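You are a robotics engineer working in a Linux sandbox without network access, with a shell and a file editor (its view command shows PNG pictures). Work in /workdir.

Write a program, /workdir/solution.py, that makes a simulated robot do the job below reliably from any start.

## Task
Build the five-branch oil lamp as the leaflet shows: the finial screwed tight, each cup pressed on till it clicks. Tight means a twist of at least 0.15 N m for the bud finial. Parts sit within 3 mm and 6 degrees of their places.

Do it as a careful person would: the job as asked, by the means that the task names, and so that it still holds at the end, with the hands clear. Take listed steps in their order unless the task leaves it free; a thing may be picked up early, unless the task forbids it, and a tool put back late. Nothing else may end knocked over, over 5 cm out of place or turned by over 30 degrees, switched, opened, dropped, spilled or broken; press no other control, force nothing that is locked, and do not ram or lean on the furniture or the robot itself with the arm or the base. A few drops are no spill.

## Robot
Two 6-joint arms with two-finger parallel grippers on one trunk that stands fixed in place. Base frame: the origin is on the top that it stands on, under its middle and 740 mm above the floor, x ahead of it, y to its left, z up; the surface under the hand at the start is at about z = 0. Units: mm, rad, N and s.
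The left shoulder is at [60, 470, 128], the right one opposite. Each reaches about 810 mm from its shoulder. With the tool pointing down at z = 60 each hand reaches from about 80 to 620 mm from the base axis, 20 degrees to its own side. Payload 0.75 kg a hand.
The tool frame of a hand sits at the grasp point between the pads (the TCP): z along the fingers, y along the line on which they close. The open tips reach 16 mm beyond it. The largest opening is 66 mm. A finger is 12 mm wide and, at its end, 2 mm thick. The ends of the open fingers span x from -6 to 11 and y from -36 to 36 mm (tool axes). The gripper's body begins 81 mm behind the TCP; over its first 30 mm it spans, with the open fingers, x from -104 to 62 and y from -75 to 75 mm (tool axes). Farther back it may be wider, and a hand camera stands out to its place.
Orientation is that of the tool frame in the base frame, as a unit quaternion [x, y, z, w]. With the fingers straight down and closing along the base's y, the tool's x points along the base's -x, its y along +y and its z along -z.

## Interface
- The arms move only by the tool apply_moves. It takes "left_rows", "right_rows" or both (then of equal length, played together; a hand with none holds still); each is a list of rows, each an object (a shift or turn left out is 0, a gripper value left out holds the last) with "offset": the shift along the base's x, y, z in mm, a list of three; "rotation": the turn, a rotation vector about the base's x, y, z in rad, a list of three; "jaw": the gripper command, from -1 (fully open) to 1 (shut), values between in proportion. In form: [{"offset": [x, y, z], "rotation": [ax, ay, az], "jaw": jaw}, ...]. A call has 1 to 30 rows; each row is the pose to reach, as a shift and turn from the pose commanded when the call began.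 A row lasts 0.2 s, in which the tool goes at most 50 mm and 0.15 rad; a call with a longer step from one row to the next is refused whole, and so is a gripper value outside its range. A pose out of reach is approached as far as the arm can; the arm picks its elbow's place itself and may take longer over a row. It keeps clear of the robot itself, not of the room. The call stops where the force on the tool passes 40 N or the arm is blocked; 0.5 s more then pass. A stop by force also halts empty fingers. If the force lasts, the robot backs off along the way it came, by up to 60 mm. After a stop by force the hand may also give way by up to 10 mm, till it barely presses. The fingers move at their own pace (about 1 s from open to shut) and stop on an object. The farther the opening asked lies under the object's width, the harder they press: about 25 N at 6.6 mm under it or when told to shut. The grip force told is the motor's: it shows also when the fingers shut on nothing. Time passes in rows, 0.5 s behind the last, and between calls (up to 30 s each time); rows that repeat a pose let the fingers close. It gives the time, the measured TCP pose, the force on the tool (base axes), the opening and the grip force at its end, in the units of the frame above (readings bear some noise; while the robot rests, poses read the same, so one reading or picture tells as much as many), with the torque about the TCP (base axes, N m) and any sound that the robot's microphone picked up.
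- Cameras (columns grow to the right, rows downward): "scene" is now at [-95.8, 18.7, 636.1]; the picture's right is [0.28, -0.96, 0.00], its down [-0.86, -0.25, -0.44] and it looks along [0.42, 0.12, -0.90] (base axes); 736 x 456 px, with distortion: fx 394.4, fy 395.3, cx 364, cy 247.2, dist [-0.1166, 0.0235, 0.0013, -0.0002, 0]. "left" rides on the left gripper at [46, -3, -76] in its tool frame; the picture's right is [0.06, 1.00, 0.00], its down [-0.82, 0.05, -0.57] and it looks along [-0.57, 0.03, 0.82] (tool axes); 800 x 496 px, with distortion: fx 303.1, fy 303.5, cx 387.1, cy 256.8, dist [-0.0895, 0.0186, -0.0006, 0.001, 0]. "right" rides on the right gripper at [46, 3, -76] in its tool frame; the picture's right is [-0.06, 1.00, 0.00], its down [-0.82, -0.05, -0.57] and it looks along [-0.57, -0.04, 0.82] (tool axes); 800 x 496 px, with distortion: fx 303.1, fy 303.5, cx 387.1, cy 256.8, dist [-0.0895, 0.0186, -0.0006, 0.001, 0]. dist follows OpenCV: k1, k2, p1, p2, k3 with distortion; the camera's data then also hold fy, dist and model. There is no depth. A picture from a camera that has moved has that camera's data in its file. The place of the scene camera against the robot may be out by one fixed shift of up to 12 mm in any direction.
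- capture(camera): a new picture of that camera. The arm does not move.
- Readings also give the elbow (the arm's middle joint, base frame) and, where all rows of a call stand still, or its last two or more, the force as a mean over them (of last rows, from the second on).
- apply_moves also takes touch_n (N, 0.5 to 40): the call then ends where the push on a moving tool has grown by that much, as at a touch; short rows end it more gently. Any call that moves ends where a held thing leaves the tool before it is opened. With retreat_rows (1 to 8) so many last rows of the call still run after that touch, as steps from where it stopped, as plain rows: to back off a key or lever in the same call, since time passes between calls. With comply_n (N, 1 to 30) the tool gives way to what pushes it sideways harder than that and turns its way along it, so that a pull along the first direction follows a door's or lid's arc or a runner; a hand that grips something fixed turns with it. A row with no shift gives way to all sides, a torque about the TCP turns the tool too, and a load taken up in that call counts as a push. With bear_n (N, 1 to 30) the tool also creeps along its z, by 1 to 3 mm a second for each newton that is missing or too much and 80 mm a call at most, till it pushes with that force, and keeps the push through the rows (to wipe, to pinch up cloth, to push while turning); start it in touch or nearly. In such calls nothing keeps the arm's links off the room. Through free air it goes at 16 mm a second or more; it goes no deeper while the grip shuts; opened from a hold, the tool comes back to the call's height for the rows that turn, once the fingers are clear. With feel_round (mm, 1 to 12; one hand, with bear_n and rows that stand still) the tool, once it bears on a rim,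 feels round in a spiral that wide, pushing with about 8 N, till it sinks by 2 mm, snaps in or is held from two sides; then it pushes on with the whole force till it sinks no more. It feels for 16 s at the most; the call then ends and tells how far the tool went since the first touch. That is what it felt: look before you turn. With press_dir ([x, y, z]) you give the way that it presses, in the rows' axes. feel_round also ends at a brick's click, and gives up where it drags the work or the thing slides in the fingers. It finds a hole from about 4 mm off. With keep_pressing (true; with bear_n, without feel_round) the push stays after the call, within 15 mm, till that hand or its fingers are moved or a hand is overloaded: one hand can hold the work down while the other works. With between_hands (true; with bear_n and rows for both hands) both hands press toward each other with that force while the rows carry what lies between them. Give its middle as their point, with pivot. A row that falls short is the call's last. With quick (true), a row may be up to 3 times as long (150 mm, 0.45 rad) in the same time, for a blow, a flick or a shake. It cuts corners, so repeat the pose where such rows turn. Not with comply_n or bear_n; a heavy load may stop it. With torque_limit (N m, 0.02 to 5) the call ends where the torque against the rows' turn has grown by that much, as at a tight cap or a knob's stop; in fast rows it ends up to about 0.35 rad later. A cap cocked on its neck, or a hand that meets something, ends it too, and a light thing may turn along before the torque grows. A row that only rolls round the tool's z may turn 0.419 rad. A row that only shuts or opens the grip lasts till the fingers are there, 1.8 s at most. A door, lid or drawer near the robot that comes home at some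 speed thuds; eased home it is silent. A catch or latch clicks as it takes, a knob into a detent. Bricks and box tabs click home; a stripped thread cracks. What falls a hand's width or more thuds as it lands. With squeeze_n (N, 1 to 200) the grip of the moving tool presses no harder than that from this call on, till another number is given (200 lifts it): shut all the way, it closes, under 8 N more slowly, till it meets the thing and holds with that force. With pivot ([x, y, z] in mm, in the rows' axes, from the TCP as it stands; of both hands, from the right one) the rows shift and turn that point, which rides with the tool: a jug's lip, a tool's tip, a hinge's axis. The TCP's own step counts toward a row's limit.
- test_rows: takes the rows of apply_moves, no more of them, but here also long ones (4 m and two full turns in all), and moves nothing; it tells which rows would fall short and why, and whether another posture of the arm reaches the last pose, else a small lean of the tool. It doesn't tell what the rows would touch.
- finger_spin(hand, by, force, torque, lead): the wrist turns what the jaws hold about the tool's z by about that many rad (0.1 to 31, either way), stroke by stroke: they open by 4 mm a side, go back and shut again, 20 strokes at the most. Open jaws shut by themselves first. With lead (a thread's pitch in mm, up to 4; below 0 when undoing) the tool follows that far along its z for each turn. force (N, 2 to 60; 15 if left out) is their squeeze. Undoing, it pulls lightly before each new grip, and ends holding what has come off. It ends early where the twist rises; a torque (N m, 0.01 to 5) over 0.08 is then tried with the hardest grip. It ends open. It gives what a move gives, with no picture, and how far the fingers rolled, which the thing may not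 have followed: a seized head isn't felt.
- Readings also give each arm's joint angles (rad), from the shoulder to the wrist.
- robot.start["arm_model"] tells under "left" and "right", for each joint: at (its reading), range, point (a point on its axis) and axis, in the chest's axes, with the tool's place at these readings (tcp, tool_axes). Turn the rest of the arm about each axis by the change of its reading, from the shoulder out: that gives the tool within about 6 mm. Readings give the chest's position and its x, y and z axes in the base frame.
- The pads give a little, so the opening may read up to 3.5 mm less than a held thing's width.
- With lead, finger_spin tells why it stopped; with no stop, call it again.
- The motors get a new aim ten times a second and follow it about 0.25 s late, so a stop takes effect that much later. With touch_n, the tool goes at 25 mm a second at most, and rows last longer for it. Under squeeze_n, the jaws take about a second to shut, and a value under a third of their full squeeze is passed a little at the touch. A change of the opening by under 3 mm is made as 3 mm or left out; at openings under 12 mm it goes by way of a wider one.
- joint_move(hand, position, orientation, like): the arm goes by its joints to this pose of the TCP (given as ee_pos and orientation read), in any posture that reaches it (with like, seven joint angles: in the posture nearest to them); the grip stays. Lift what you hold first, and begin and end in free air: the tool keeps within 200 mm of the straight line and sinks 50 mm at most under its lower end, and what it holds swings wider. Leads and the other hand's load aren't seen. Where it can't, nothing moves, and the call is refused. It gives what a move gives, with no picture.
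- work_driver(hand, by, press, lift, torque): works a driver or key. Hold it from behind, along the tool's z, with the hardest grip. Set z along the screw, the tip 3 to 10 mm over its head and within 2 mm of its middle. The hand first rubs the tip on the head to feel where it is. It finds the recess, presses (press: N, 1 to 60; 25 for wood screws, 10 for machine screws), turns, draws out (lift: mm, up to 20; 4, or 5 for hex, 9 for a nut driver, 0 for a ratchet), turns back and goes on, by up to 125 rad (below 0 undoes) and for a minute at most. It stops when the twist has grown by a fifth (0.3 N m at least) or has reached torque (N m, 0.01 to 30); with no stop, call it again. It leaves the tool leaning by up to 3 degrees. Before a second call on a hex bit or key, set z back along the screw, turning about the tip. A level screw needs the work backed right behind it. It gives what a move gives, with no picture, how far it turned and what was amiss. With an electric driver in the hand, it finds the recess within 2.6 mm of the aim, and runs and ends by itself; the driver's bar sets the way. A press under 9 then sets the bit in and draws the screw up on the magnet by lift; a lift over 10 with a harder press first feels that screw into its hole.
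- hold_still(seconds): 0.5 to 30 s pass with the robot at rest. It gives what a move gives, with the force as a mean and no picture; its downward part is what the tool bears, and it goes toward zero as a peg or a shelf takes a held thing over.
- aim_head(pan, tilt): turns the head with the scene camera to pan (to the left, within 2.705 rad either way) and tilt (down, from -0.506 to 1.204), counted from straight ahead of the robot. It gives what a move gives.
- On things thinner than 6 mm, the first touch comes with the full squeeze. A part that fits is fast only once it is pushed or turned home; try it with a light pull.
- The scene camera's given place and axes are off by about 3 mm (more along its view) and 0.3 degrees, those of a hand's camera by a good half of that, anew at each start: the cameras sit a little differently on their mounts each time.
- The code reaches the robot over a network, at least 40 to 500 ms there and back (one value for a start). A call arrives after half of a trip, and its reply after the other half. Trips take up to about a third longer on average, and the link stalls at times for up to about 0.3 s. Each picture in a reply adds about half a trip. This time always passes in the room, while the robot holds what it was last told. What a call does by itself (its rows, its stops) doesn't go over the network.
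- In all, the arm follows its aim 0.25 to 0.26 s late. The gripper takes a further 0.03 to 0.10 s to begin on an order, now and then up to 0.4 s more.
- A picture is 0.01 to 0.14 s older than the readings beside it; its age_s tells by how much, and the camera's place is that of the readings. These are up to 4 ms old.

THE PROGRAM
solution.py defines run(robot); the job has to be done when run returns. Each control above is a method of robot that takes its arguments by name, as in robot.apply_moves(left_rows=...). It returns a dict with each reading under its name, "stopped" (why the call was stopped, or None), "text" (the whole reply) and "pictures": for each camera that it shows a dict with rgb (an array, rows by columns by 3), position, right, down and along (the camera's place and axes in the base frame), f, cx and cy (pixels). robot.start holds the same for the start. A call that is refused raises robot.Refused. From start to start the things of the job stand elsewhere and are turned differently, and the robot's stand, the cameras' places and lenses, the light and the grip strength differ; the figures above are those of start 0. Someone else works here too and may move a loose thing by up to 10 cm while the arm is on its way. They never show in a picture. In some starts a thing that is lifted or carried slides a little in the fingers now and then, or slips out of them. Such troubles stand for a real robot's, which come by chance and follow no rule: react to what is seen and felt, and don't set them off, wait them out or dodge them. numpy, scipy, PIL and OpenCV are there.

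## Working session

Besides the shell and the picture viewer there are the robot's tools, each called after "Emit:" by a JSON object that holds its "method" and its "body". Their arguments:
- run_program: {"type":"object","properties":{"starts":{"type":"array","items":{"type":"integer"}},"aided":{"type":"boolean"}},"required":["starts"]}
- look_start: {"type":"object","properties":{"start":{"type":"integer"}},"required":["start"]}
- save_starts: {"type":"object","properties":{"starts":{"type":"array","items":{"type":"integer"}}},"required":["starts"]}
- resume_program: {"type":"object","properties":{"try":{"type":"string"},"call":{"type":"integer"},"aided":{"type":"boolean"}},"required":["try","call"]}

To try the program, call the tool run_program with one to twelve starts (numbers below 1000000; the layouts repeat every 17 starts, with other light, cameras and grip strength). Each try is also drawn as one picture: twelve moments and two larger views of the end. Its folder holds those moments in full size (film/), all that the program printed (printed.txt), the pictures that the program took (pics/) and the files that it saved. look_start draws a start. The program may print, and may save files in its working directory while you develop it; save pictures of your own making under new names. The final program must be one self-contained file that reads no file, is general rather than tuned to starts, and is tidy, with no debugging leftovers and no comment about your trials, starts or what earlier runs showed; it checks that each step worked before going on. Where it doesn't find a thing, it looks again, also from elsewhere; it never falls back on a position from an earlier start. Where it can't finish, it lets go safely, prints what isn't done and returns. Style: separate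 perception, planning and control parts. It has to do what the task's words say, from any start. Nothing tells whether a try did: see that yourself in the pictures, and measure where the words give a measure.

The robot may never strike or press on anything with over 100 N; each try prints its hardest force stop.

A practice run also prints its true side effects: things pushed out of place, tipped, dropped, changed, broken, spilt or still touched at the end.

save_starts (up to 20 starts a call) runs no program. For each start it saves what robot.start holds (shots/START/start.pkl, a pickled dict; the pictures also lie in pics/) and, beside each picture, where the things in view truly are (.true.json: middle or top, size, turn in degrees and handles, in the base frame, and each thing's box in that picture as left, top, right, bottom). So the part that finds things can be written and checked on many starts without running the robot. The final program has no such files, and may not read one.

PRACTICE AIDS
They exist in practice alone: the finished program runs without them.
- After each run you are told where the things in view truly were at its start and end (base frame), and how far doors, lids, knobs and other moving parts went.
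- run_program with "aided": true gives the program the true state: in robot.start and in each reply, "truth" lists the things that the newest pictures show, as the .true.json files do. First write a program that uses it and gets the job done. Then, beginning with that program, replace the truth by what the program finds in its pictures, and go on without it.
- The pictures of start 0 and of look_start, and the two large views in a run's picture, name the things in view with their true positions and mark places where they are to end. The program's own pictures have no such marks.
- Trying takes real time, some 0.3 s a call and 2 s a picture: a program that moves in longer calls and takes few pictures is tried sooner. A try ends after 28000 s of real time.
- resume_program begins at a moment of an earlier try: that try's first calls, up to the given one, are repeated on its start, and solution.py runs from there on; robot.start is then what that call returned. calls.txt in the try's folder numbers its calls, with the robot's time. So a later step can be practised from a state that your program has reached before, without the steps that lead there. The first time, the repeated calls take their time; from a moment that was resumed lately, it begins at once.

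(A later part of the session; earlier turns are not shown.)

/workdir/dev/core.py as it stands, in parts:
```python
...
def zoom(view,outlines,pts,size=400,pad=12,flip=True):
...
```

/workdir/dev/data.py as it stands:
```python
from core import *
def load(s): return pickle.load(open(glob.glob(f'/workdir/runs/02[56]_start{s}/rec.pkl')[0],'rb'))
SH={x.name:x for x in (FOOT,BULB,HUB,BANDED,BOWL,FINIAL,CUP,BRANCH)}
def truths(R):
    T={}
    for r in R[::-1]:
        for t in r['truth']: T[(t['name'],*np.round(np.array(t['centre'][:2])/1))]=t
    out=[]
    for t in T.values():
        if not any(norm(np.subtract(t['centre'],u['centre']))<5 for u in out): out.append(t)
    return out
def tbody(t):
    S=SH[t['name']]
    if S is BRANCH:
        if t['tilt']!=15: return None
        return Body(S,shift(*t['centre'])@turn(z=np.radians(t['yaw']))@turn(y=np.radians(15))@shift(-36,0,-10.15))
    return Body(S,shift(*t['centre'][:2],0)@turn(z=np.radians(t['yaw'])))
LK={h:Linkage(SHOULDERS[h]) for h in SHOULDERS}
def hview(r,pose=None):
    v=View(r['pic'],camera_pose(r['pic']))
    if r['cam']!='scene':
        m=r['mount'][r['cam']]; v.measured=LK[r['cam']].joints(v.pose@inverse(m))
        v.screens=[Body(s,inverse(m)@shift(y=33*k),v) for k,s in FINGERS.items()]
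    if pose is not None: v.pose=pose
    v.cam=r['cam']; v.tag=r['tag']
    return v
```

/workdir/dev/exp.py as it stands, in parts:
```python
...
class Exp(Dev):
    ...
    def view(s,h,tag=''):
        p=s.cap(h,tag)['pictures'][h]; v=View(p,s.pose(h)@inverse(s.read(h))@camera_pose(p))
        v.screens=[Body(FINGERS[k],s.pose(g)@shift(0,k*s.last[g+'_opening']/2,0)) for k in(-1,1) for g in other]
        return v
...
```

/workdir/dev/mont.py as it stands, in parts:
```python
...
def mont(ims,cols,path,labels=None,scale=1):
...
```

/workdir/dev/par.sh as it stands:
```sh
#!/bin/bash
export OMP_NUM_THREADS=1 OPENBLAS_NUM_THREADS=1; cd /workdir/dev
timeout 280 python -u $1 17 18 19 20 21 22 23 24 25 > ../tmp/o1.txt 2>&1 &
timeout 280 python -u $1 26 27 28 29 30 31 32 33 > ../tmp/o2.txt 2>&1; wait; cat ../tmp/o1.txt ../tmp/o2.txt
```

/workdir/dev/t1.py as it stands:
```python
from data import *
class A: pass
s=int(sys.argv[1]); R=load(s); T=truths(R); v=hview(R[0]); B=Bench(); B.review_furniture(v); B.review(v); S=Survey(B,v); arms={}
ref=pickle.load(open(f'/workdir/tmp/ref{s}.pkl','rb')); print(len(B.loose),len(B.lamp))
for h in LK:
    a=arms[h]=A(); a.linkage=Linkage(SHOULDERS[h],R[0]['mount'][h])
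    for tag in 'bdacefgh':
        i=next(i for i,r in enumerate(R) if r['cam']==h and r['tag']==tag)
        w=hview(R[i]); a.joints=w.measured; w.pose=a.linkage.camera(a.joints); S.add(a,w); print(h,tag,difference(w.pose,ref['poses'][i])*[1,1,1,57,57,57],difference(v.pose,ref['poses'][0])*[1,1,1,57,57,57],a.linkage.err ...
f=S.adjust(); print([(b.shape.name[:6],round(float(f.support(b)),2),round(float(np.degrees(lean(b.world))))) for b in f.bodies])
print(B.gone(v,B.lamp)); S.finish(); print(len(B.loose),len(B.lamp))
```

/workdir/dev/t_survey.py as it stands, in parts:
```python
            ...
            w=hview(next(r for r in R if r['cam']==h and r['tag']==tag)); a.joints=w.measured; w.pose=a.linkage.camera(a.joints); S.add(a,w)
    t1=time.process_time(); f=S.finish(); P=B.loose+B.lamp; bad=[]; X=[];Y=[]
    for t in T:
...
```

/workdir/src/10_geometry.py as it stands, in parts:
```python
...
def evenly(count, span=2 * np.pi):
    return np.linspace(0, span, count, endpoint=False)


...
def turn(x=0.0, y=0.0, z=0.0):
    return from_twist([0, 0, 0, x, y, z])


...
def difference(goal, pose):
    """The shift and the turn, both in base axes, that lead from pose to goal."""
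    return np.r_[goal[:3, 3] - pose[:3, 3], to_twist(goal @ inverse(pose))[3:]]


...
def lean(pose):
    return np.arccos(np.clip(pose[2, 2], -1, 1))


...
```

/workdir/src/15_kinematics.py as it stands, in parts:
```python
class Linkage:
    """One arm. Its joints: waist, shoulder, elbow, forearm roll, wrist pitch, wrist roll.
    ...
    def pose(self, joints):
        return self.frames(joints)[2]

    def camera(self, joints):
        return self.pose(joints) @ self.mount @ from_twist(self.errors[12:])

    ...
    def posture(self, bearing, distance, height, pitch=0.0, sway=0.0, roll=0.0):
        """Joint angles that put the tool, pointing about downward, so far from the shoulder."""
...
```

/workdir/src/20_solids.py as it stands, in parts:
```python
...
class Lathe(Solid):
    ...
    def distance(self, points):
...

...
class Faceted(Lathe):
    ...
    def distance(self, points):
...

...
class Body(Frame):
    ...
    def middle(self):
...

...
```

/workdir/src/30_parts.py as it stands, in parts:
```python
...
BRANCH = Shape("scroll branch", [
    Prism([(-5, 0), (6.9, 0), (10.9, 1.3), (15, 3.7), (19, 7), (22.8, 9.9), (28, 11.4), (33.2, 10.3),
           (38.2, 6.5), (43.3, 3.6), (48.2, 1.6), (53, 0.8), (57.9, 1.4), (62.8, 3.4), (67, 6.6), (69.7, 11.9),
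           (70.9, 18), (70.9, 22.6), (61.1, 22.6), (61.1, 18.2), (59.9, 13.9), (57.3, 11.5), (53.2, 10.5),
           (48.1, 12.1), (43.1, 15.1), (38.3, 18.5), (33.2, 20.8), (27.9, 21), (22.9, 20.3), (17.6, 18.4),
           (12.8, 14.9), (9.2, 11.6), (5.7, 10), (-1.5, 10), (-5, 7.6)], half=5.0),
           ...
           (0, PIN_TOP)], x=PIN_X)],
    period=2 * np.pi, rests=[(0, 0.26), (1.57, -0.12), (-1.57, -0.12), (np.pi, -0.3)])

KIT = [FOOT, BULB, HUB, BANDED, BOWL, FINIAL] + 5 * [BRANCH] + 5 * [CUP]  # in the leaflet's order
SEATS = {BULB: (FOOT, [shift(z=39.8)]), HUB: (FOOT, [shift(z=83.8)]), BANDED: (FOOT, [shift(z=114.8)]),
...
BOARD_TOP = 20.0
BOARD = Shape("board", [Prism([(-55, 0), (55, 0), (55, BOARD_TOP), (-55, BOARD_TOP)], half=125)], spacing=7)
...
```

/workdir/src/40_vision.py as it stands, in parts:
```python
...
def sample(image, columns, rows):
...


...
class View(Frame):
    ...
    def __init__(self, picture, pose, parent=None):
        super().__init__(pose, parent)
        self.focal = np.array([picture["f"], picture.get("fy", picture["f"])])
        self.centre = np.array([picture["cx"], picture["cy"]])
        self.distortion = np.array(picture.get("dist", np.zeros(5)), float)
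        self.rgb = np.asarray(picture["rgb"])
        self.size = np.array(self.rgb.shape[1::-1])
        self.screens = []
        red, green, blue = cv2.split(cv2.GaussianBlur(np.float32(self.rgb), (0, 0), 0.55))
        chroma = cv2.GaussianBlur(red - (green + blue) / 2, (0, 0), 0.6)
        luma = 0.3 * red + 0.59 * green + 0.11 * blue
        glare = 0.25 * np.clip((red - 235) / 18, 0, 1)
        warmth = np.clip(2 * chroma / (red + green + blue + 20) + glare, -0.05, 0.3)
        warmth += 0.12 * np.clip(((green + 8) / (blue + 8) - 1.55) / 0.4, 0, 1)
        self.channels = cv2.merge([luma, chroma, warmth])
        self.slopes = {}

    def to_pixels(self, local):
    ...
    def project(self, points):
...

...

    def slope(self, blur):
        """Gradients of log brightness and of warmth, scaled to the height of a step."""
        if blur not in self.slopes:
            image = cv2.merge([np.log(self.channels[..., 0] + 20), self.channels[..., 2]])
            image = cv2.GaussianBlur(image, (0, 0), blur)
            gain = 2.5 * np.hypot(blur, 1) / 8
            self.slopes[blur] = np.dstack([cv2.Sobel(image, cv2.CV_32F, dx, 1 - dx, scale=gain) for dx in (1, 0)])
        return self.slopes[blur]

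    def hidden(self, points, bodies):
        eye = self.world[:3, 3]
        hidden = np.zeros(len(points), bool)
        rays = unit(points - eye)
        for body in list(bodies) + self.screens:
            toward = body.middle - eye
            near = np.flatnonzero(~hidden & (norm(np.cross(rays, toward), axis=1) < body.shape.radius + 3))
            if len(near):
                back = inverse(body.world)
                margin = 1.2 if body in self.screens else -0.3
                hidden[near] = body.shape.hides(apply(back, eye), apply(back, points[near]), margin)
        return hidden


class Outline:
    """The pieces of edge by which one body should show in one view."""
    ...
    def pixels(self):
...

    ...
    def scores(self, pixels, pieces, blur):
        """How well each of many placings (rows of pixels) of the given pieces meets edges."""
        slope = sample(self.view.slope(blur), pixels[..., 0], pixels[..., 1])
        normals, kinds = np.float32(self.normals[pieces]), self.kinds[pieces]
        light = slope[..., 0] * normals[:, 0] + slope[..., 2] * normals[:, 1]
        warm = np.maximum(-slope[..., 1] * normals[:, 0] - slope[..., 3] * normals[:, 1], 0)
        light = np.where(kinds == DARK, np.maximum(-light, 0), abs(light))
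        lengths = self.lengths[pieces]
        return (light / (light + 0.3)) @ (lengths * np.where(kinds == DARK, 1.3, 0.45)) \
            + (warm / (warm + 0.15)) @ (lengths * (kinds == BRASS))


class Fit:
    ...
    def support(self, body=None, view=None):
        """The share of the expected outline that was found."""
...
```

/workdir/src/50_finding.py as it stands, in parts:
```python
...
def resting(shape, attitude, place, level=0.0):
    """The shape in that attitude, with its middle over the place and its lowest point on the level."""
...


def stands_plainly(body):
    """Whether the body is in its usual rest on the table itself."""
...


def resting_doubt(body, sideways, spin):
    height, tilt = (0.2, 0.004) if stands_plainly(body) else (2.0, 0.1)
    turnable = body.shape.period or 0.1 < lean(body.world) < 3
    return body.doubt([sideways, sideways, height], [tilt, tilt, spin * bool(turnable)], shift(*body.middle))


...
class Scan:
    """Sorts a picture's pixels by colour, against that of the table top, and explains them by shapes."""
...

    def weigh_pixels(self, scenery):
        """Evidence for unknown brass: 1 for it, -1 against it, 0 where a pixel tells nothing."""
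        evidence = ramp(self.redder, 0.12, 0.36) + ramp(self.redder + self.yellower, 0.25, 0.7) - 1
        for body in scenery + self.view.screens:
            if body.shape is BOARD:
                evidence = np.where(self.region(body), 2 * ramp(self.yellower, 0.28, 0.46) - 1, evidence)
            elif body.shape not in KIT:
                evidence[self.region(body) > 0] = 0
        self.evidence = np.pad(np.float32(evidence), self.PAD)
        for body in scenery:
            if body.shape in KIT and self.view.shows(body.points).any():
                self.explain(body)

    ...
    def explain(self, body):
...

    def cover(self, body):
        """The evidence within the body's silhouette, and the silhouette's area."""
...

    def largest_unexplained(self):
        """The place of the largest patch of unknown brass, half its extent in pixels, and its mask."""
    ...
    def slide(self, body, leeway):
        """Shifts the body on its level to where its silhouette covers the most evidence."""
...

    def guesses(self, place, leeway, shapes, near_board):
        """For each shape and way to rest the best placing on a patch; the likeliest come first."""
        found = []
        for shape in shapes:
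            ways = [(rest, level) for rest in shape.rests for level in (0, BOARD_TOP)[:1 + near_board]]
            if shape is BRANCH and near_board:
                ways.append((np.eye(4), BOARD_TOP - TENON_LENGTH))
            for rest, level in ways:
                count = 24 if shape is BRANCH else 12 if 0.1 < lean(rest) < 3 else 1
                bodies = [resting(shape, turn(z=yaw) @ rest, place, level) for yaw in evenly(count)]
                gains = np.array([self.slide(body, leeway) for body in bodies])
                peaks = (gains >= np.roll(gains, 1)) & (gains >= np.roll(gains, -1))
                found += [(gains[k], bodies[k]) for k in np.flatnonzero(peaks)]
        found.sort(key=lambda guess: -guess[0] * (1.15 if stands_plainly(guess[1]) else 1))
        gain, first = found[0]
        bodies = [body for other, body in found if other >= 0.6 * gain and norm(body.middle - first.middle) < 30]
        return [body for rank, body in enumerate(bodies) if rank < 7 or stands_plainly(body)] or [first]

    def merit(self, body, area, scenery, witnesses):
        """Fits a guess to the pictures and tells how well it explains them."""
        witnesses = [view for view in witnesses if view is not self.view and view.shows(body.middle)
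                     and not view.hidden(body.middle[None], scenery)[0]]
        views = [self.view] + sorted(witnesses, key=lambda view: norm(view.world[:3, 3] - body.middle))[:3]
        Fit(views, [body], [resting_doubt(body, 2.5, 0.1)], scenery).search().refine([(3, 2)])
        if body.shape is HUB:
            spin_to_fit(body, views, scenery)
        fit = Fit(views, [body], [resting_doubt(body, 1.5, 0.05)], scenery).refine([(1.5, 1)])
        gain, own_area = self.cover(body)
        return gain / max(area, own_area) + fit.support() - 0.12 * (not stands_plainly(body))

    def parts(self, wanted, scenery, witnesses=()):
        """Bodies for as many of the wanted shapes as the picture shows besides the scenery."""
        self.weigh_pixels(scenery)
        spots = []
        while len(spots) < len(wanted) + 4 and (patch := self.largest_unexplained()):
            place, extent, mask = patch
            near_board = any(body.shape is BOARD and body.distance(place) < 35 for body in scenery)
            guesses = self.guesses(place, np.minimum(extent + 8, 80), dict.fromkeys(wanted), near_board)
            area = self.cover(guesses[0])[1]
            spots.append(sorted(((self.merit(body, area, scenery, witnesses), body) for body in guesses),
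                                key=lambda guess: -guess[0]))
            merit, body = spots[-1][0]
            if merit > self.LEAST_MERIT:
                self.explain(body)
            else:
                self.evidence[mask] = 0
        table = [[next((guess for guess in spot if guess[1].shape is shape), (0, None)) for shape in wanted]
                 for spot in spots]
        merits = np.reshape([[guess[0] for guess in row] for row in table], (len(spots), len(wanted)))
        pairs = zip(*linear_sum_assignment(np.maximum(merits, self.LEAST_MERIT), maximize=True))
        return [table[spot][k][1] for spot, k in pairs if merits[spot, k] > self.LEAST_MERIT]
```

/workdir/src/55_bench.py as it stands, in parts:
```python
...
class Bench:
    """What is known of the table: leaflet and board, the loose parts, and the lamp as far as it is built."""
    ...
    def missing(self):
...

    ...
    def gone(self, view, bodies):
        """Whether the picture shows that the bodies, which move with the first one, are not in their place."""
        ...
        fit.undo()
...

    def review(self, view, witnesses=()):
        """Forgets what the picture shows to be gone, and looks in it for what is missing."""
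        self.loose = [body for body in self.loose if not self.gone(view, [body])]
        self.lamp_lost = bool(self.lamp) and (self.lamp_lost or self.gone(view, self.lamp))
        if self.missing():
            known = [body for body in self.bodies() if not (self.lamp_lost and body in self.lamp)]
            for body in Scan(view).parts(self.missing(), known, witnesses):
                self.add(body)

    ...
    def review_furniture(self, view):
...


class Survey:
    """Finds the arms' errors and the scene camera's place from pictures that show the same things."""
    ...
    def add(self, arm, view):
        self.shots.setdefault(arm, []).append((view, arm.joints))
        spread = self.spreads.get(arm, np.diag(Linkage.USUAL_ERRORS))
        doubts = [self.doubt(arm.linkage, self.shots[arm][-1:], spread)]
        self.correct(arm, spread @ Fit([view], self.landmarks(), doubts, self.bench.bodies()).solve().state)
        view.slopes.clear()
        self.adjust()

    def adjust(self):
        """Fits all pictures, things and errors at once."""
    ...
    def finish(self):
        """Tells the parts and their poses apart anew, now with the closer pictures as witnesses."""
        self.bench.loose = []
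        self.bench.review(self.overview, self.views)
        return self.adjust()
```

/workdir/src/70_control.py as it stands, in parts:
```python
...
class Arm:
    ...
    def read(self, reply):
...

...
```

```bash
cd /workdir; python - <<'E'
p='/workdir/src/40_vision.py'; s=open(p).read()
i=s.index('    def slope(self, blur):'); j=s.index('    def hidden(self')
s=s[:i]+'''    def slopes(self, pixels, blur):
        """Gradients of log brightness and of warmth at rows of pixels, scaled to the height of a step."""
        low = np.int32(np.clip([pixels[..., k].min() - 3 * blur for k in (0, 1)], 0, self.size - 4))
        high = np.int32(np.clip([pixels[..., k].max() + 3 * blur for k in (0, 1)], low + 4, self.size))
        window = self.channels[low[1]:high[1], low[0]:high[0]]
        image = cv2.GaussianBlur(cv2.merge([np.log(window[..., 0] + 20), window[..., 2]]), (0, 0), blur)
        gain = 2.5 * np.hypot(blur, 1) / 8
        slopes = cv2.merge([cv2.Sobel(image, cv2.CV_32F, dx, 1 - dx, scale=gain) for dx in (1, 0)])
        return sample(slopes, pixels[..., 0] - low[0], pixels[..., 1] - low[1])

'''+s[j:]
s=s.replace("        self.slopes = {}\n","")
s=s.replace("slope = sample(self.view.slope(blur), pixels[..., 0], pixels[..., 1])","slope = self.view.slopes(pixels, blur)")
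open(p,'w').write(s)
p='/workdir/src/55_bench.py'; s=open(p).read()
s=s.replace("        view.slopes.clear()\n",""); open(p,'w').write(s)
p='/workdir/src/50_finding.py'; s=open(p).read()
s=s.replace("(0.2, 0.004) if stands_plainly","(0, 0) if stands_plainly"); open(p,'w').write(s)
E
cd dev; sed -i 's/; print(h,tag,diff.*$//' t1.py; python - <<'E'
s=open('t1.py').read()
s=s.replace("print(B.gone(v,B.lamp));","""om=Scan.merit
def mer(self,b,area,*a):
    m=om(self,b,area,*a); print((b.shape.name[:4],round(float(m),2),round(float(self.cover(b)[0]/area),2),b.middle.round().tolist()),end=' '); return m
Scan.merit=mer
og=Scan.guesses
def gu(*a): print(); return og(*a)
Scan.guesses=gu
""").replace("\n S.finish","\nS.finish")
open('t1.py','w').write(s)
E
ulimit -v 2000000; OMP_NUM_THREADS=1 timeout 100 python t1.py 17 | cut -c1-260
```

```text
15 1
[('five-h', 0.83, 0), ('top bo', 0.75, 0), ('wick c', 0.74, 0), ('wick c', 0.71, 0), ('scroll', 0.79, 15), ('wick c', 0.76, 0), ('wick c', 0.76, 0), ('bulb s', 0.82, 0), ('scroll', 0.83, 15), ('scroll', 0.86, 15), ('banded', 0.75, 0), ('scroll', 0.87, 15), ('s

('five', 1.01, 0.85, [537.0, 780.0, 25.0]) 
('five', 0.96, 0.79, [287.0, 832.0, 16.0]) ('five', 0.79, 0.91, [275.0, 801.0, 22.0]) ('five', 0.84, 0.83, [285.0, 808.0, 19.0]) ('top ', 0.79, 0.6, [287.0, 828.0, 11.0]) ('top ', 0.73, 0.58, [289.0, 835.0, 16.0]) ('scro', 0.71, 0.48, [305.0, 825.0, 14.0]) ('s
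('five', 0.91, 0.69, [360.0, 831.0, 16.0]) ('top ', 0.74, 0.54, [373.0, 827.0, 11.0]) ('five', 0.79, 0.7, [349.0, 813.0, 17.0]) ('five', 0.76, 0.7, [353.0, 808.0, 19.0]) ('top ', 0.67, 0.52, [382.0, 835.0, 15.0]) ('five', 0.67, 0.59, [348.0, 807.0, 20.0]) ('sc
('five', 1.0, 0.67, [435.0, 829.0, 16.0]) ('top ', 0.93, 0.62, [424.0, 817.0, 11.0]) ('five', 0.91, 0.7, [423.0, 810.0, 14.0]) ('five', 0.9, 0.67, [426.0, 805.0, 18.0]) ('scro', 0.74, 0.53, [442.0, 818.0, 14.0]) ('top ', 0.91, 0.63, [441.0, 830.0, 11.0]) ('fiv
('five', 0.91, 0.78, [473.0, 694.0, 22.0]) ('five', 0.87, 0.6, [481.0, 702.0, 16.0]) ('five', 0.83, 0.66, [470.0, 692.0, 11.0]) ('top ', 0.69, 0.45, [463.0, 682.0, 11.0]) ('bulb', 0.68, 0.45, [475.0, 686.0, 22.0]) ('top ', 0.74, 0.61, [478.0, 708.0, 11.0]) ('b
('five', 1.76, 0.91, [397.0, 110.0, 16.0]) ('top ', 1.15, 0.8, [393.0, 112.0, 11.0]) ('five', 1.21, 0.9, [392.0, 110.0, 10.0]) ('five', 0.99, 0.79, [403.0, 109.0, 11.0]) ('top ', 1.2, 0.82, [397.0, 114.0, 15.0]) 
('top ', 1.73, 0.95, [343.0, -180.0, 11.0]) ('five', 0.98, 0.83, [347.0, -181.0, 16.0]) ('top ', 1.37, 0.94, [343.0, -181.0, 20.0]) ('five', 1.01, 0.82, [343.0, -179.0, 4.0]) ('five', 0.76, 0.68, [346.0, -176.0, 21.0]) ('five', 0.96, 0.79, [345.0, -187.0, 12.0
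('five', 0.88, 0.53, [502.0, 829.0, 16.0]) ('top ', 0.85, 0.53, [491.0, 816.0, 11.0]) ('five', 0.88, 0.55, [492.0, 806.0, 17.0]) ('five', 0.83, 0.54, [487.0, 809.0, 14.0]) ('top ', 0.82, 0.54, [503.0, 829.0, 11.0]) ('wick', 0.77, 0.45, [491.0, 816.0, 13.0]) ('
('wick', 1.69, 0.94, [223.0, -176.0, 13.0]) ('wick', 1.35, 0.94, [226.0, -178.0, 15.0]) ('wick', 1.5, 0.94, [223.0, -178.0, 29.0]) ('bulb', 1.06, 0.74, [219.0, -176.0, 22.0]) ('bulb', 0.98, 0.75, [227.0, -175.0, 19.0]) ('bulb', 1.0, 0.75, [226.0, -180.0, 21.0]
('wick', 1.67, 0.92, [259.0, -304.0, 13.0]) ('wick', 1.19, 0.92, [262.0, -307.0, 13.0]) ('wick', 1.23, 0.89, [259.0, -306.0, 29.0]) ('bulb', 1.01, 0.74, [257.0, -301.0, 22.0]) ('bulb', 0.95, 0.71, [265.0, -304.0, 17.0]) ('bulb', 0.95, 0.71, [257.0, -307.0, 17.
('scro', 1.63, 0.8, [409.0, 236.0, 14.0]) ('scro', 0.95, 0.76, [411.0, 235.0, 13.0]) ('scro', 0.75, 0.6, [412.0, 238.0, 13.0]) ('scro', 0.77, 0.51, [409.0, 232.0, 14.0]) ('band', 0.66, 0.44, [413.0, 223.0, 15.0]) ('band', 0.64, 0.44, [413.0, 223.0, 15.0]) ('sc
('wick', 1.68, 0.88, [477.0, -291.0, 13.0]) ('wick', 1.28, 0.85, [479.0, -294.0, 13.0]) ('wick', 1.28, 0.86, [481.0, -290.0, 11.0]) ('wick', 1.21, 0.76, [479.0, -293.0, 28.0]) ('bulb', 0.87, 0.59, [476.0, -296.0, 22.0]) ('bulb', 0.96, 0.71, [481.0, -294.0, 20.
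('wick', 1.66, 0.86, [483.0, -379.0, 13.0]) ('wick', 1.25, 0.8, [485.0, -382.0, 13.0]) ('wick', 1.13, 0.67, [484.0, -380.0, 29.0]) ('wick', 1.12, 0.72, [480.0, -377.0, 14.0]) ('bulb', 0.86, 0.6, [479.0, -380.0, 22.0]) ('bulb', 0.87, 0.57, [479.0, -380.0, 15.0]
('bulb', 1.64, 0.84, [208.0, 327.0, 22.0]) ('wick', 0.87, 0.64, [208.0, 331.0, 13.0]) ('band', 0.85, 0.61, [204.0, 322.0, 26.0]) ('bulb', 0.9, 0.8, [211.0, 327.0, 19.0]) ('bulb', 0.95, 0.82, [211.0, 327.0, 20.0]) ('wick', 0.71, 0.59, [211.0, 323.0, 11.0]) ('wi
('scro', 1.62, 0.8, [164.0, -113.0, 14.0]) ('scro', 0.75, 0.6, [162.0, -114.0, 12.0]) ('scro', 0.71, 0.47, [162.0, -116.0, 14.0]) ('scro', 0.75, 0.4, [168.0, -114.0, 14.0]) ('scro', 0.67, 0.42, [166.0, -113.0, 22.0]) ('scro', 0.62, 0.42, [170.0, -114.0, 14.0])
('five', 0.56, 0.37, [221.0, 797.0, 16.0]) ('top ', 0.54, 0.32, [214.0, 794.0, 11.0]) ('five', 0.48, 0.33, [212.0, 773.0, 16.0]) ('scro', 0.42, 0.28, [212.0, 796.0, 14.0]) ('top ', 0.42, 0.31, [225.0, 805.0, 15.0]) ('wick', 0.54, 0.28, [219.0, 792.0, 13.0]) ('
('scro', 1.68, 0.83, [256.0, 517.0, 14.0]) ('scro', 0.96, 0.65, [256.0, 516.0, 19.0]) ('scro', 0.93, 0.53, [256.0, 517.0, 21.0]) ('scro', 0.61, 0.27, [256.0, 517.0, 14.0]) ('scro', 0.69, 0.51, [253.0, 518.0, 15.0]) 
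('band', 1.52, 0.75, [107.0, -299.0, 26.0]) ('bud ', 0.89, 0.42, [104.0, -300.0, 26.0]) ('bud ', 0.83, 0.64, [113.0, -313.0, 14.0]) ('bud ', 0.81, 0.61, [106.0, -297.0, 16.0]) ('bulb', 0.54, 0.32, [103.0, -300.0, 22.0]) ('band', 0.47, 0.47, [108.0, -301.0, 8.0
('scro', 1.68, 0.78, [261.0, 136.0, 14.0]) ('scro', 0.86, 0.55, [261.0, 136.0, 11.0]) ('scro', 1.09, 0.69, [261.0, 136.0, 22.0]) ('scro', 0.89, 0.51, [259.0, 136.0, 14.0]) ('scro', 0.62, 0.42, [260.0, 137.0, 15.0]) ('scro', 0.61, 0.52, [260.0, 134.0, 17.0]) ('
```

```bash
cd /workdir; python - <<'E'
p='/workdir/src/50_finding.py'; s=open(p).read()
s=s.replace('''    def weigh_pixels(self, scenery):''','''    def table(self):
        """A mask of the table top with all that lies on it."""
        bare = np.uint8((abs(self.redder) < 0.12) & (abs(self.yellower) < 0.15) & (self.lighter < 0.45))
        bare = cv2.morphologyEx(bare, cv2.MORPH_OPEN, np.ones((15, 15)))
        return cv2.fillConvexPoly(0 * bare, cv2.convexHull(cv2.findNonZero(bare)), 1) if bare.any() else bare

    def weigh_pixels(self, scenery):''')
s=s.replace("np.pad(np.float32(evidence), self.PAD)","np.pad(np.float32(evidence) * self.table(), self.PAD)")
s=s.replace("while len(spots) < len(wanted) + 4","while len(spots) < len(wanted) + 6")
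open(p,'w').write(s)
E
cd dev; cat > t2.py <<'E'
from data import *
ims=[]
for s in range(17,34):
    R=load(s)
    for r in (R[0],R[2+s%16]):
        v=hview(r); m=Scan(v).table(); im=v.rgb.copy(); im[m==0]=im[m==0]//2+np.uint8([60,0,120]); ims.append(cv2.resize(im,(300,186),interpolation=cv2.INTER_AREA))
mont(ims,6,'../tmp/a.png')
E
python t2.py; cd ..; dev/par.sh t_survey.py
```

```text
17 16 t 16+10 minview 0.73 scale 0.9994 rot -0.46 (2.8-1.6j) rms 0.29 []
18 16 t 15+9 minview 0.78 scale 0.9991 rot -0.08 (1.2+0.5j) rms 0.40 []
19 16 t 16+10 minview 0.80 scale 0.9997 rot 0.29 (-2.5-1.1j) rms 0.31 [('scroll branch', 27.0, 5, 'scroll branch', 5, 1, 4, 0.87)]
20 16 t 16+10 minview 0.80 scale 0.9992 rot -0.07 (0.8-0j) rms 0.31 []
21 16 t 17+11 minview 0.80 scale 1.0001 rot 0.15 (0.6+0.5j) rms 0.50 [('scroll branch', 8.0, 83, 'scroll branch', 2, 0, 84, 0.79)]
22 16 t 16+10 minview 0.72 scale 1.0001 rot -0.48 (4.9+1.7j) rms 0.34 []
23 16 t 17+10 minview 0.84 scale 1.0009 rot -0.38 (0.2-2.9j) rms 0.27 [('scroll branch', 8.0, 83, 'scroll branch', 6, -1, 82, 0.88)]
24 16 t 16+10 minview 0.79 scale 0.9997 rot 0.41 (2-1.2j) rms 0.35 [('scroll branch', 27.0, 6, 'scroll branch', 17, 3, 15, 0.24)]
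25 16 t 16+10 minview 0.77 scale 0.9999 rot 0.16 (2.3-0.9j) rms 0.34 [('scroll branch', 16.0, 11, 'scroll branch', 1, 0, 11, 0.87), ('scroll branch', 27.0, 6, 'scroll branch', 2, 0, 5, 0.85)]
26 16 t 16+12 minview 0.81 scale 0.9998 rot 0.05 (1.1-1j) rms 0.39 [('scroll branch', 8.0, 83, 'scroll branch', 1, 1, 84, 0.84)]
27 16 t 16+8 minview 0.83 scale 1.0001 rot -0.19 (3.6+2.8j) rms 0.37 []
28 16 t 17+11 minview 0.81 scale 1.0008 rot -0.50 (-2.3+1.1j) rms 0.32 []
29 16 t 16+9 minview 0.81 scale 1.0007 rot -0.09 (-4.8+3.2j) rms 0.41 [('scroll branch', 28.0, 4, 'scroll branch', 5, 0, 3, 0.83), ('scroll branch', 27.0, 6, 'scroll branch', 4, 0, 6, 0.83)]
30 16 t 17+9 minview 0.73 scale 0.9991 rot 0.09 (2.1+1.1j) rms 0.47 [('scroll branch', 8.0, 83, 'scroll branch', 2, 1, 84, 0.83)]
31 16 t 17+11 minview 0.78 scale 1.0005 rot -0.07 (2.6+0.9j) rms 0.36 []
32 16 t 17+11 minview 0.84 scale 0.9997 rot -0.19 (-3.8-3j) rms 0.33 [('scroll branch', 8.0, 83, 'scroll branch', 5, 0, 84, 0.85)]
33 16 t 17+10 minview 0.82 scale 0.9995 rot -0.26 (8.3+2.4j) rms 0.40 [('scroll branch', 8.0, 83, 'scroll branch', 9, 1, 82, 0.85), ('scroll branch', 8.0, 83, 'scroll branch', 9, -1, 82, 0.88)]
```

View /workdir/tmp/a.png

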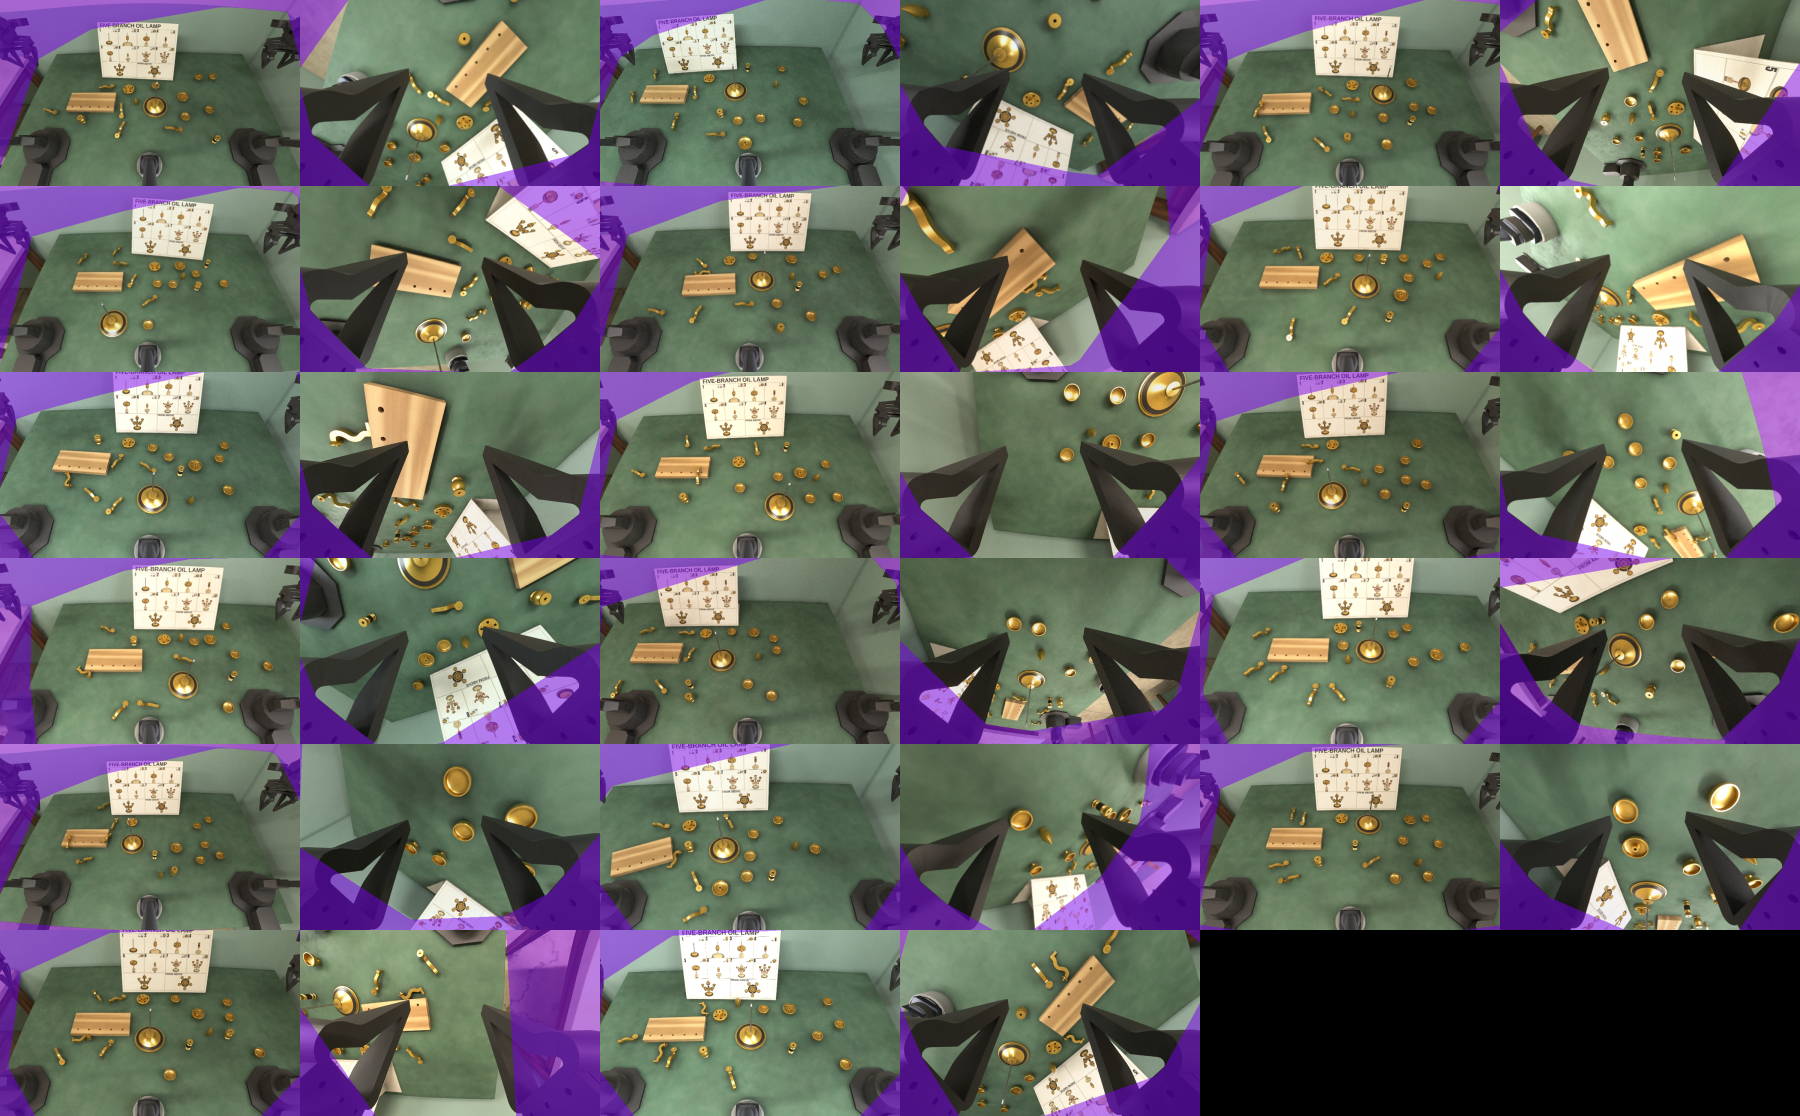

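```bash
cd /workdir; python - <<'E'
p='/workdir/src/50_finding.py'; s=open(p).read()
s=s.replace("if rank < 7 or stands_plainly(body)] or [first]","if rank < 7 or lean(body.world) < 0.3] or [first]")
open(p,'w').write(s)
p='/workdir/src/55_bench.py'; s=open(p).read()
s=s.replace('''self.gone(view, self.lamp))
        if self.missing():''','''self.gone(view, self.lamp))
        self.find_missing(view, witnesses)

    def find_missing(self, view, witnesses):
        if self.missing():''')
s=s.replace('''        self.bench.loose = []
        self.bench.review(self.overview, self.views)
        return self.adjust()
''','''        self.bench.loose = []
        self.bench.find_missing(self.overview, self.views)
        fit = self.adjust()
        self.bench.loose = [body for body in self.bench.loose if fit.support(body) > Bench.LEAST_SUPPORT]
        for view in self.views:
            self.bench.find_missing(view, fit.views)
''')
open(p,'w').write(s)
E
sed -i 's/f=S.finish();/S.finish(); f=S.adjust();/' dev/t_survey.py; ORDER=bdcfgh dev/par.sh t_survey.py | cut -c1-150
cd dev; cat > t3.py <<'E'
from data import *
E=[]
for s in range(17,34):
    a,b=[pickle.load(open(f'../tmp/sv{o}{s}.pkl','rb')) for o in('bdacefgh','bdcfgh')]
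    for h in LK:
        L=[Linkage(SHOULDERS[h],errors=x['errors'][h]) for x in(a,b)]; q=L[0].posture((-1.1 if h=='left' else 1.1),480,200,.4)
        E.append(np.r_[difference(L[0].pose(q),L[1].pose(q))*[1,1,1,57,57,57],(L[0].errors-L[1].errors)[12:15],L[0].errors[6:]*[1,1,1,57,57,57,1,1,1,57,57,57]])
print(np.mean(E,0),np.std(E,0),sep='\n')
E
python t3.py
```

```text
17 16 t 11+9 minview 0.77 scale 0.9994 rot -0.46 (2.9-1.5j) rms 0.29 []
18 16 t 10+8 minview 0.77 scale 0.9990 rot -0.07 (1.4+0.3j) rms 0.38 []
19 16 t 11+9 minview 0.79 scale 0.9995 rot 0.29 (-2.4-0.8j) rms 0.30 [('scroll branch', 27.0, 5, 'scroll branch', 5, 1, 4, 0.87)]
20 16 t 11+10 minview 0.80 scale 0.9986 rot -0.05 (1.1-0j) rms 0.32 []
21 16 t 11+12 minview 0.80 scale 0.9999 rot 0.14 (0.7+0.3j) rms 0.51 [('scroll branch', 8.0, 83, 'scroll branch', 2, 0, 84, 0.8)]
22 16 t 11+10 minview 0.77 scale 0.9998 rot -0.47 (5.3+1.6j) rms 0.34 []
23 16 t 12+10 minview 0.84 scale 1.0007 rot -0.39 (0.4-2.9j) rms 0.28 [('scroll branch', 8.0, 83, 'scroll branch', 6, -1, 82, 0.88)]
24 16 t 11+11 minview 0.79 scale 0.9993 rot 0.43 (2.3-1.5j) rms 0.36 [('scroll branch', 27.0, 6, 'scroll branch', 14, -2, 15, 0.34)]
25 16 t 13+11 minview 0.77 scale 0.9995 rot 0.17 (2.6-0.9j) rms 0.36 [('scroll branch', 16.0, 11, 'scroll branch', 1, 0, 11, 0.86), ('scroll branch', 
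26 16 t 11+11 minview 0.81 scale 1.0001 rot 0.02 (0.9-0.8j) rms 0.43 [('scroll branch', 8.0, 83, 'scroll branch', 1, 1, 83, 0.84)]
27 16 t 10+8 minview 0.84 scale 0.9997 rot -0.17 (3.9+2.6j) rms 0.39 []
28 16 t 12+11 minview 0.81 scale 1.0010 rot -0.50 (-2.4+1.1j) rms 0.32 []
29 16 t 10+9 minview 0.79 scale 1.0006 rot -0.07 (-4.7+2.8j) rms 0.46 [('scroll branch', 28.0, 4, 'scroll branch', 16, 6, 15, 0.36), ('scroll branch',
30 16 t 11+9 minview 0.73 scale 0.9994 rot 0.09 (2.2+0.9j) rms 0.52 [('scroll branch', 8.0, 83, 'scroll branch', 2, 1, 84, 0.82)]
31 16 t 12+11 minview 0.81 scale 1.0004 rot -0.08 (2.6+1.1j) rms 0.37 []
32 16 t 11+11 minview 0.86 scale 0.9996 rot -0.19 (-3.6-2.8j) rms 0.30 [('scroll branch', 8.0, 83, 'scroll branch', 4, 0, 84, 0.85)]
33 16 t 12+10 minview 0.83 scale 0.9993 rot -0.27 (8.6+2.3j) rms 0.43 [('scroll branch', 8.0, 83, 'scroll branch', 9, 1, 82, 0.85), ('scroll branch', 
[-0.19  0.01  0.1   0.    0.01 -0.01  0.04 -0.04  0.09  0.    0.   -0.06 -0.01 -0.11  0.    0.01  0.03  0.62 -0.04  0.02  0.01]
[0.22 0.18 0.25 0.03 0.02 0.01 0.17 0.15 0.21 3.52 1.41 0.72 0.19 0.3  0.   1.21 1.12 1.89 0.09 0.1  0.07]
```

```bash
cd /workdir/dev; cat > t1.py <<'E'
from data import *
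class A: pass
s=int(sys.argv[1]); P=np.array(eval(sys.argv[2])); R=load(s); T=truths(R); v=hview(R[0]); B=Bench(); B.review_furniture(v); B.review(v); S=Survey(B,v); arms={}
for h in ['left']:
    a=arms[h]=A(); a.linkage=Linkage(SHOULDERS[h],R[0]['mount'][h])
    for tag in 'bdcfgh':
        i=next(i for i,r in enumerate(R) if r['cam']==h and r['tag']==tag)
        w=hview(R[i]); a.joints=w.measured; w.pose=a.linkage.camera(a.joints); S.add(a,w)
om=Scan.merit; ims=[]; L=[]
def mer(self,b,area,*a):
    m0=b.middle; l=lean(b.world); m=om(self,b,area,*a)
    if norm(b.middle-P)<60 and b.shape is BRANCH:
        print(self.view.tag,round(l,2),m0,'->',round(float(m),2),round(float(self.cover(b)[0]/area),2),b.middle.round(),round(lean(b.world),2))
        if len(ims)<14: ims.append(zoom(self.view,[Outline(self.view,b,[b])],b.points,260,flip=False))
        if len(ims)==1:
            u=np.int32(self.view.project(P))+160; ims.append(cv2.resize(np.uint8(127+127*self.evidence[u[1]-40:u[1]+40,u[0]-40:u[0]+40]),(260,260)))
    return m
Scan.merit=mer
S.finish(); mont(ims,7,'../tmp/a.png')
E
python t1.py 24 303,221,27
```

```text
scene 0.26 [323.37 229.77  13.98] -> 1.23 0.47 [317. 228.  14.] 0.26
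scene 2.84 [330.09 232.86  13.84] -> 0.88 0.22 [329. 234.  14.] 2.71
scene 2.84 [323.37 229.77  13.84] -> 0.82 0.33 [321. 230.  12.] 2.83
scene 0.26 [323.37 229.77  13.98] -> 0.66 0.16 [327. 227.  14.] 0.26
scene 0.0 [323.64 224.07  30.15] -> 0.35 0.17 [326. 226.  26.] 0.13
b 0.26 [316.82 220.76  13.98] -> 1.3 0.72 [313. 220.  14.] 0.26
b 2.84 [321.71 217.81  13.84] -> 0.9 0.37 [324. 216.  15.] 2.87
b 2.84 [316.1  222.65  33.84] -> 0.67 0.47 [311. 221.  34.] 2.56
b 2.84 [317.8  219.8   13.84] -> 0.95 0.46 [314. 218.  14.] 2.84
b 0.26 [317.8  219.8   13.98] -> 0.54 0.17 [316. 215.  14.] 0.26
b 1.57 [319.47 221.55   9.88] -> 0.54 0.31 [316. 223.   9.] 1.51
b 0.0 [316.77 223.49  30.15] -> 0.53 0.35 [316. 224.  28.] 0.17
```

View /workdir/tmp/a.png

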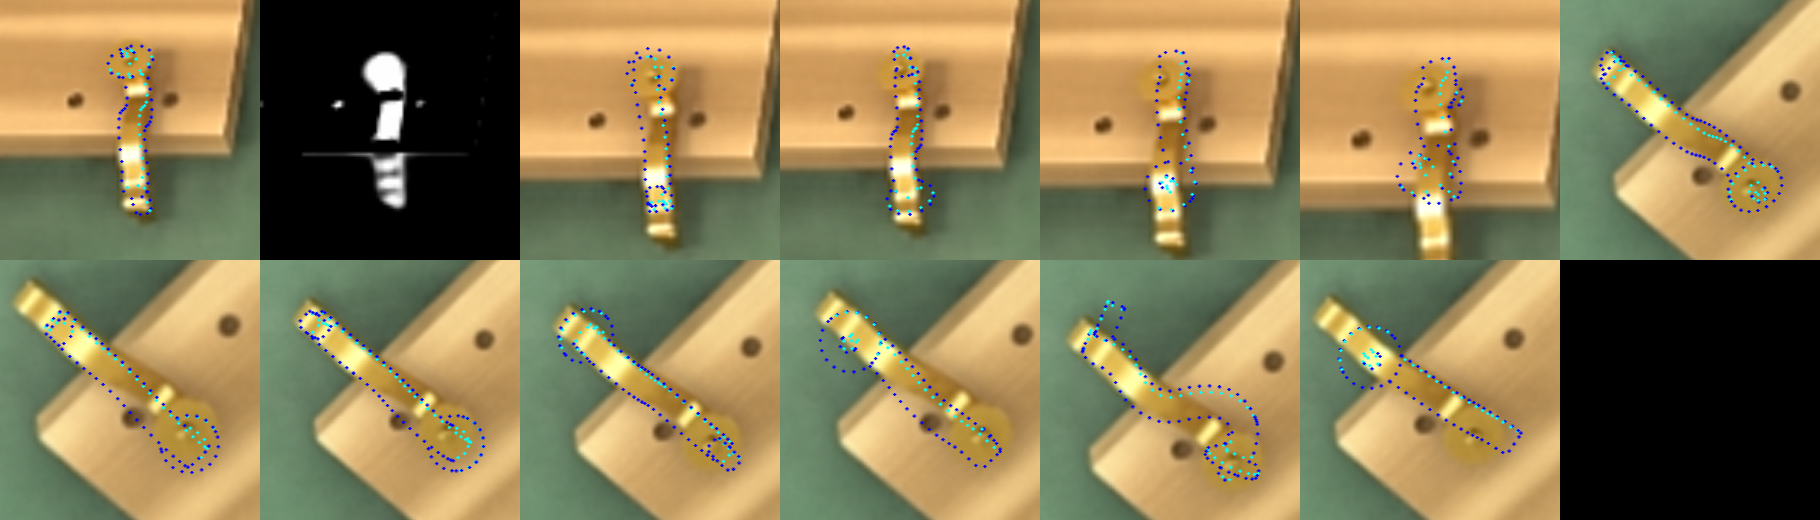

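```bash
cd /workdir; python - <<'E'
p='/workdir/src/50_finding.py'; s=open(p).read()
i=s.index('    def guesses(self'); j=s.index('    def merit(self')
s=s[:i]+'''    def guesses(self, place, leeway, shapes, boards):
        """For each shape and way to rest the best placings on a patch; the likeliest come first."""
        found = []
        for shape in shapes:
            ways = [(rest, level) for rest in shape.rests for level in [0] + [BOARD_TOP] * len(boards)]
            ways += [(BRANCH_ASTRIDE, 0) for _ in boards if shape is BRANCH]
            for rest, level in ways:
                count = 40 if shape is BRANCH else 12 if 0.1 < lean(rest) < 3 else 1
                bodies = [resting(shape, turn(z=yaw) @ rest, place, level) for yaw in evenly(count)]
                gains = np.array([self.slide(body, leeway) for body in bodies])
                peaks = np.flatnonzero((gains >= np.roll(gains, 1)) & (gains >= np.roll(gains, -1)))
                found += [(gains[k], bodies[k]) for k in peaks
                          if all(-7 < board.distance(bodies[k].points).min() < (3 if level else np.inf)
                                 for board in boards)]
        found.sort(key=lambda guess: -guess[0] * (1.15 if stands_plainly(guess[1]) else 1))
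        bodies = [body for gain, body in found
                  if gain >= 0.55 * found[0][0] and norm(body.middle - found[0][1].middle) < 35]
        return [body for rank, body in enumerate(bodies) if rank < 7 or lean(body.world) < 0.3]

'''+s[j:]
i=s.index('    def parts(self')
s=s[:i]+'''    def parts(self, wanted, scenery, witnesses=()):
        """Bodies for as many of the wanted shapes as the picture shows besides the scenery."""
        self.weigh_pixels(scenery)
        spots = []
        for _ in range(len(wanted) + 8):
            if not (patch := self.largest_unexplained()):
                break
            place, extent, mask = patch
            boards = [body for body in scenery if body.shape is BOARD and body.distance(place) < 45]
            guesses = self.guesses(place, np.minimum(extent + 14, 80), dict.fromkeys(wanted), boards)
            areas = [self.cover(body)[1] for body in guesses]
            rated = sorted(((self.merit(body, areas[0], scenery, witnesses), body) for body in guesses),
                           key=lambda guess: -guess[0])
            if rated and rated[0][0] > self.LEAST_MERIT:
                spots.append(rated)
                self.explain(rated[0][1])
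            else:
                self.evidence[mask] = 0
        table = [[next((guess for guess in spot if guess[1].shape is shape), (0, None)) for shape in wanted]
                 for spot in spots]
        merits = np.reshape([[guess[0] for guess in row] for row in table], (len(spots), len(wanted)))
        pairs = zip(*linear_sum_assignment(np.maximum(merits, self.LEAST_MERIT), maximize=True))
        return [table[spot][k][1] for spot, k in pairs if merits[spot, k] > self.LEAST_MERIT]
'''
open(p,'w').write(s)
p='/workdir/src/30_parts.py'; s=open(p).read()
s=s.replace('''(np.pi, -0.3)])
''','''(np.pi, -0.3)])
BRANCH_ASTRIDE = turn(y=-0.1)  # with the tenon on the table and the belly on the board
''')
open(p,'w').write(s)
E
ORDER=bdcfgh dev/par.sh t_survey.py | sed 's/scroll branch//g; s/scale.*rms//'
```

```text
17 16 t 13+11 minview 0.77  0.30 []
18 16 t 12+10 minview 0.78  0.38 []
19 16 t 13+12 minview 0.80  0.30 [('', 27.0, 5, '', 5, 1, 4, 0.87)]
20 16 t 14+13 minview 0.80  0.32 []
21 16 t 14+13 minview 0.77  0.51 [('', 8.0, 83, '', 7, 171, 82, 0.41)]
22 16 t 13+12 minview 0.77  0.34 []
23 16 t 14+12 minview 0.84  0.28 [('', 8.0, 83, '', 6, -1, 82, 0.88)]
24 16 t 12+11 minview 0.84  0.36 [('', 27.0, 6, '', 1, 0, 6, 0.84)]
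25 16 t 12+11 minview 0.78  0.36 [('', 16.0, 11, '', 1, 0, 11, 0.87), ('', 27.0, 6, '', 2, 0, 5, 0.84)]
26 16 t 13+14 minview 0.81  0.43 [('', 8.0, 83, '', 1, 1, 83, 0.84)]
27 16 t 12+11 minview 0.83  0.39 []
28 16 t 14+14 minview 0.81  0.32 []
29 16 t 14+11 minview 0.81  0.46 [('', 28.0, 4, '', 5, 0, 3, 0.81), ('', 27.0, 6, '', 4, 0, 6, 0.83)]
30 16 t 15+11 minview 0.72  0.52 [('', 8.0, 83, '', 2, 1, 84, 0.83)]
31 16 t 14+14 minview 0.81  0.37 []
32 16 t 13+12 minview 0.85  0.30 [('', 8.0, 83, '', 4, 0, 84, 0.85)]
33 16 t 13+11 minview 0.83  0.43 [('', 8.0, 83, '', 9, 1, 82, 0.85), ('', 8.0, 83, '', 9, -1, 82, 0.88)]
```

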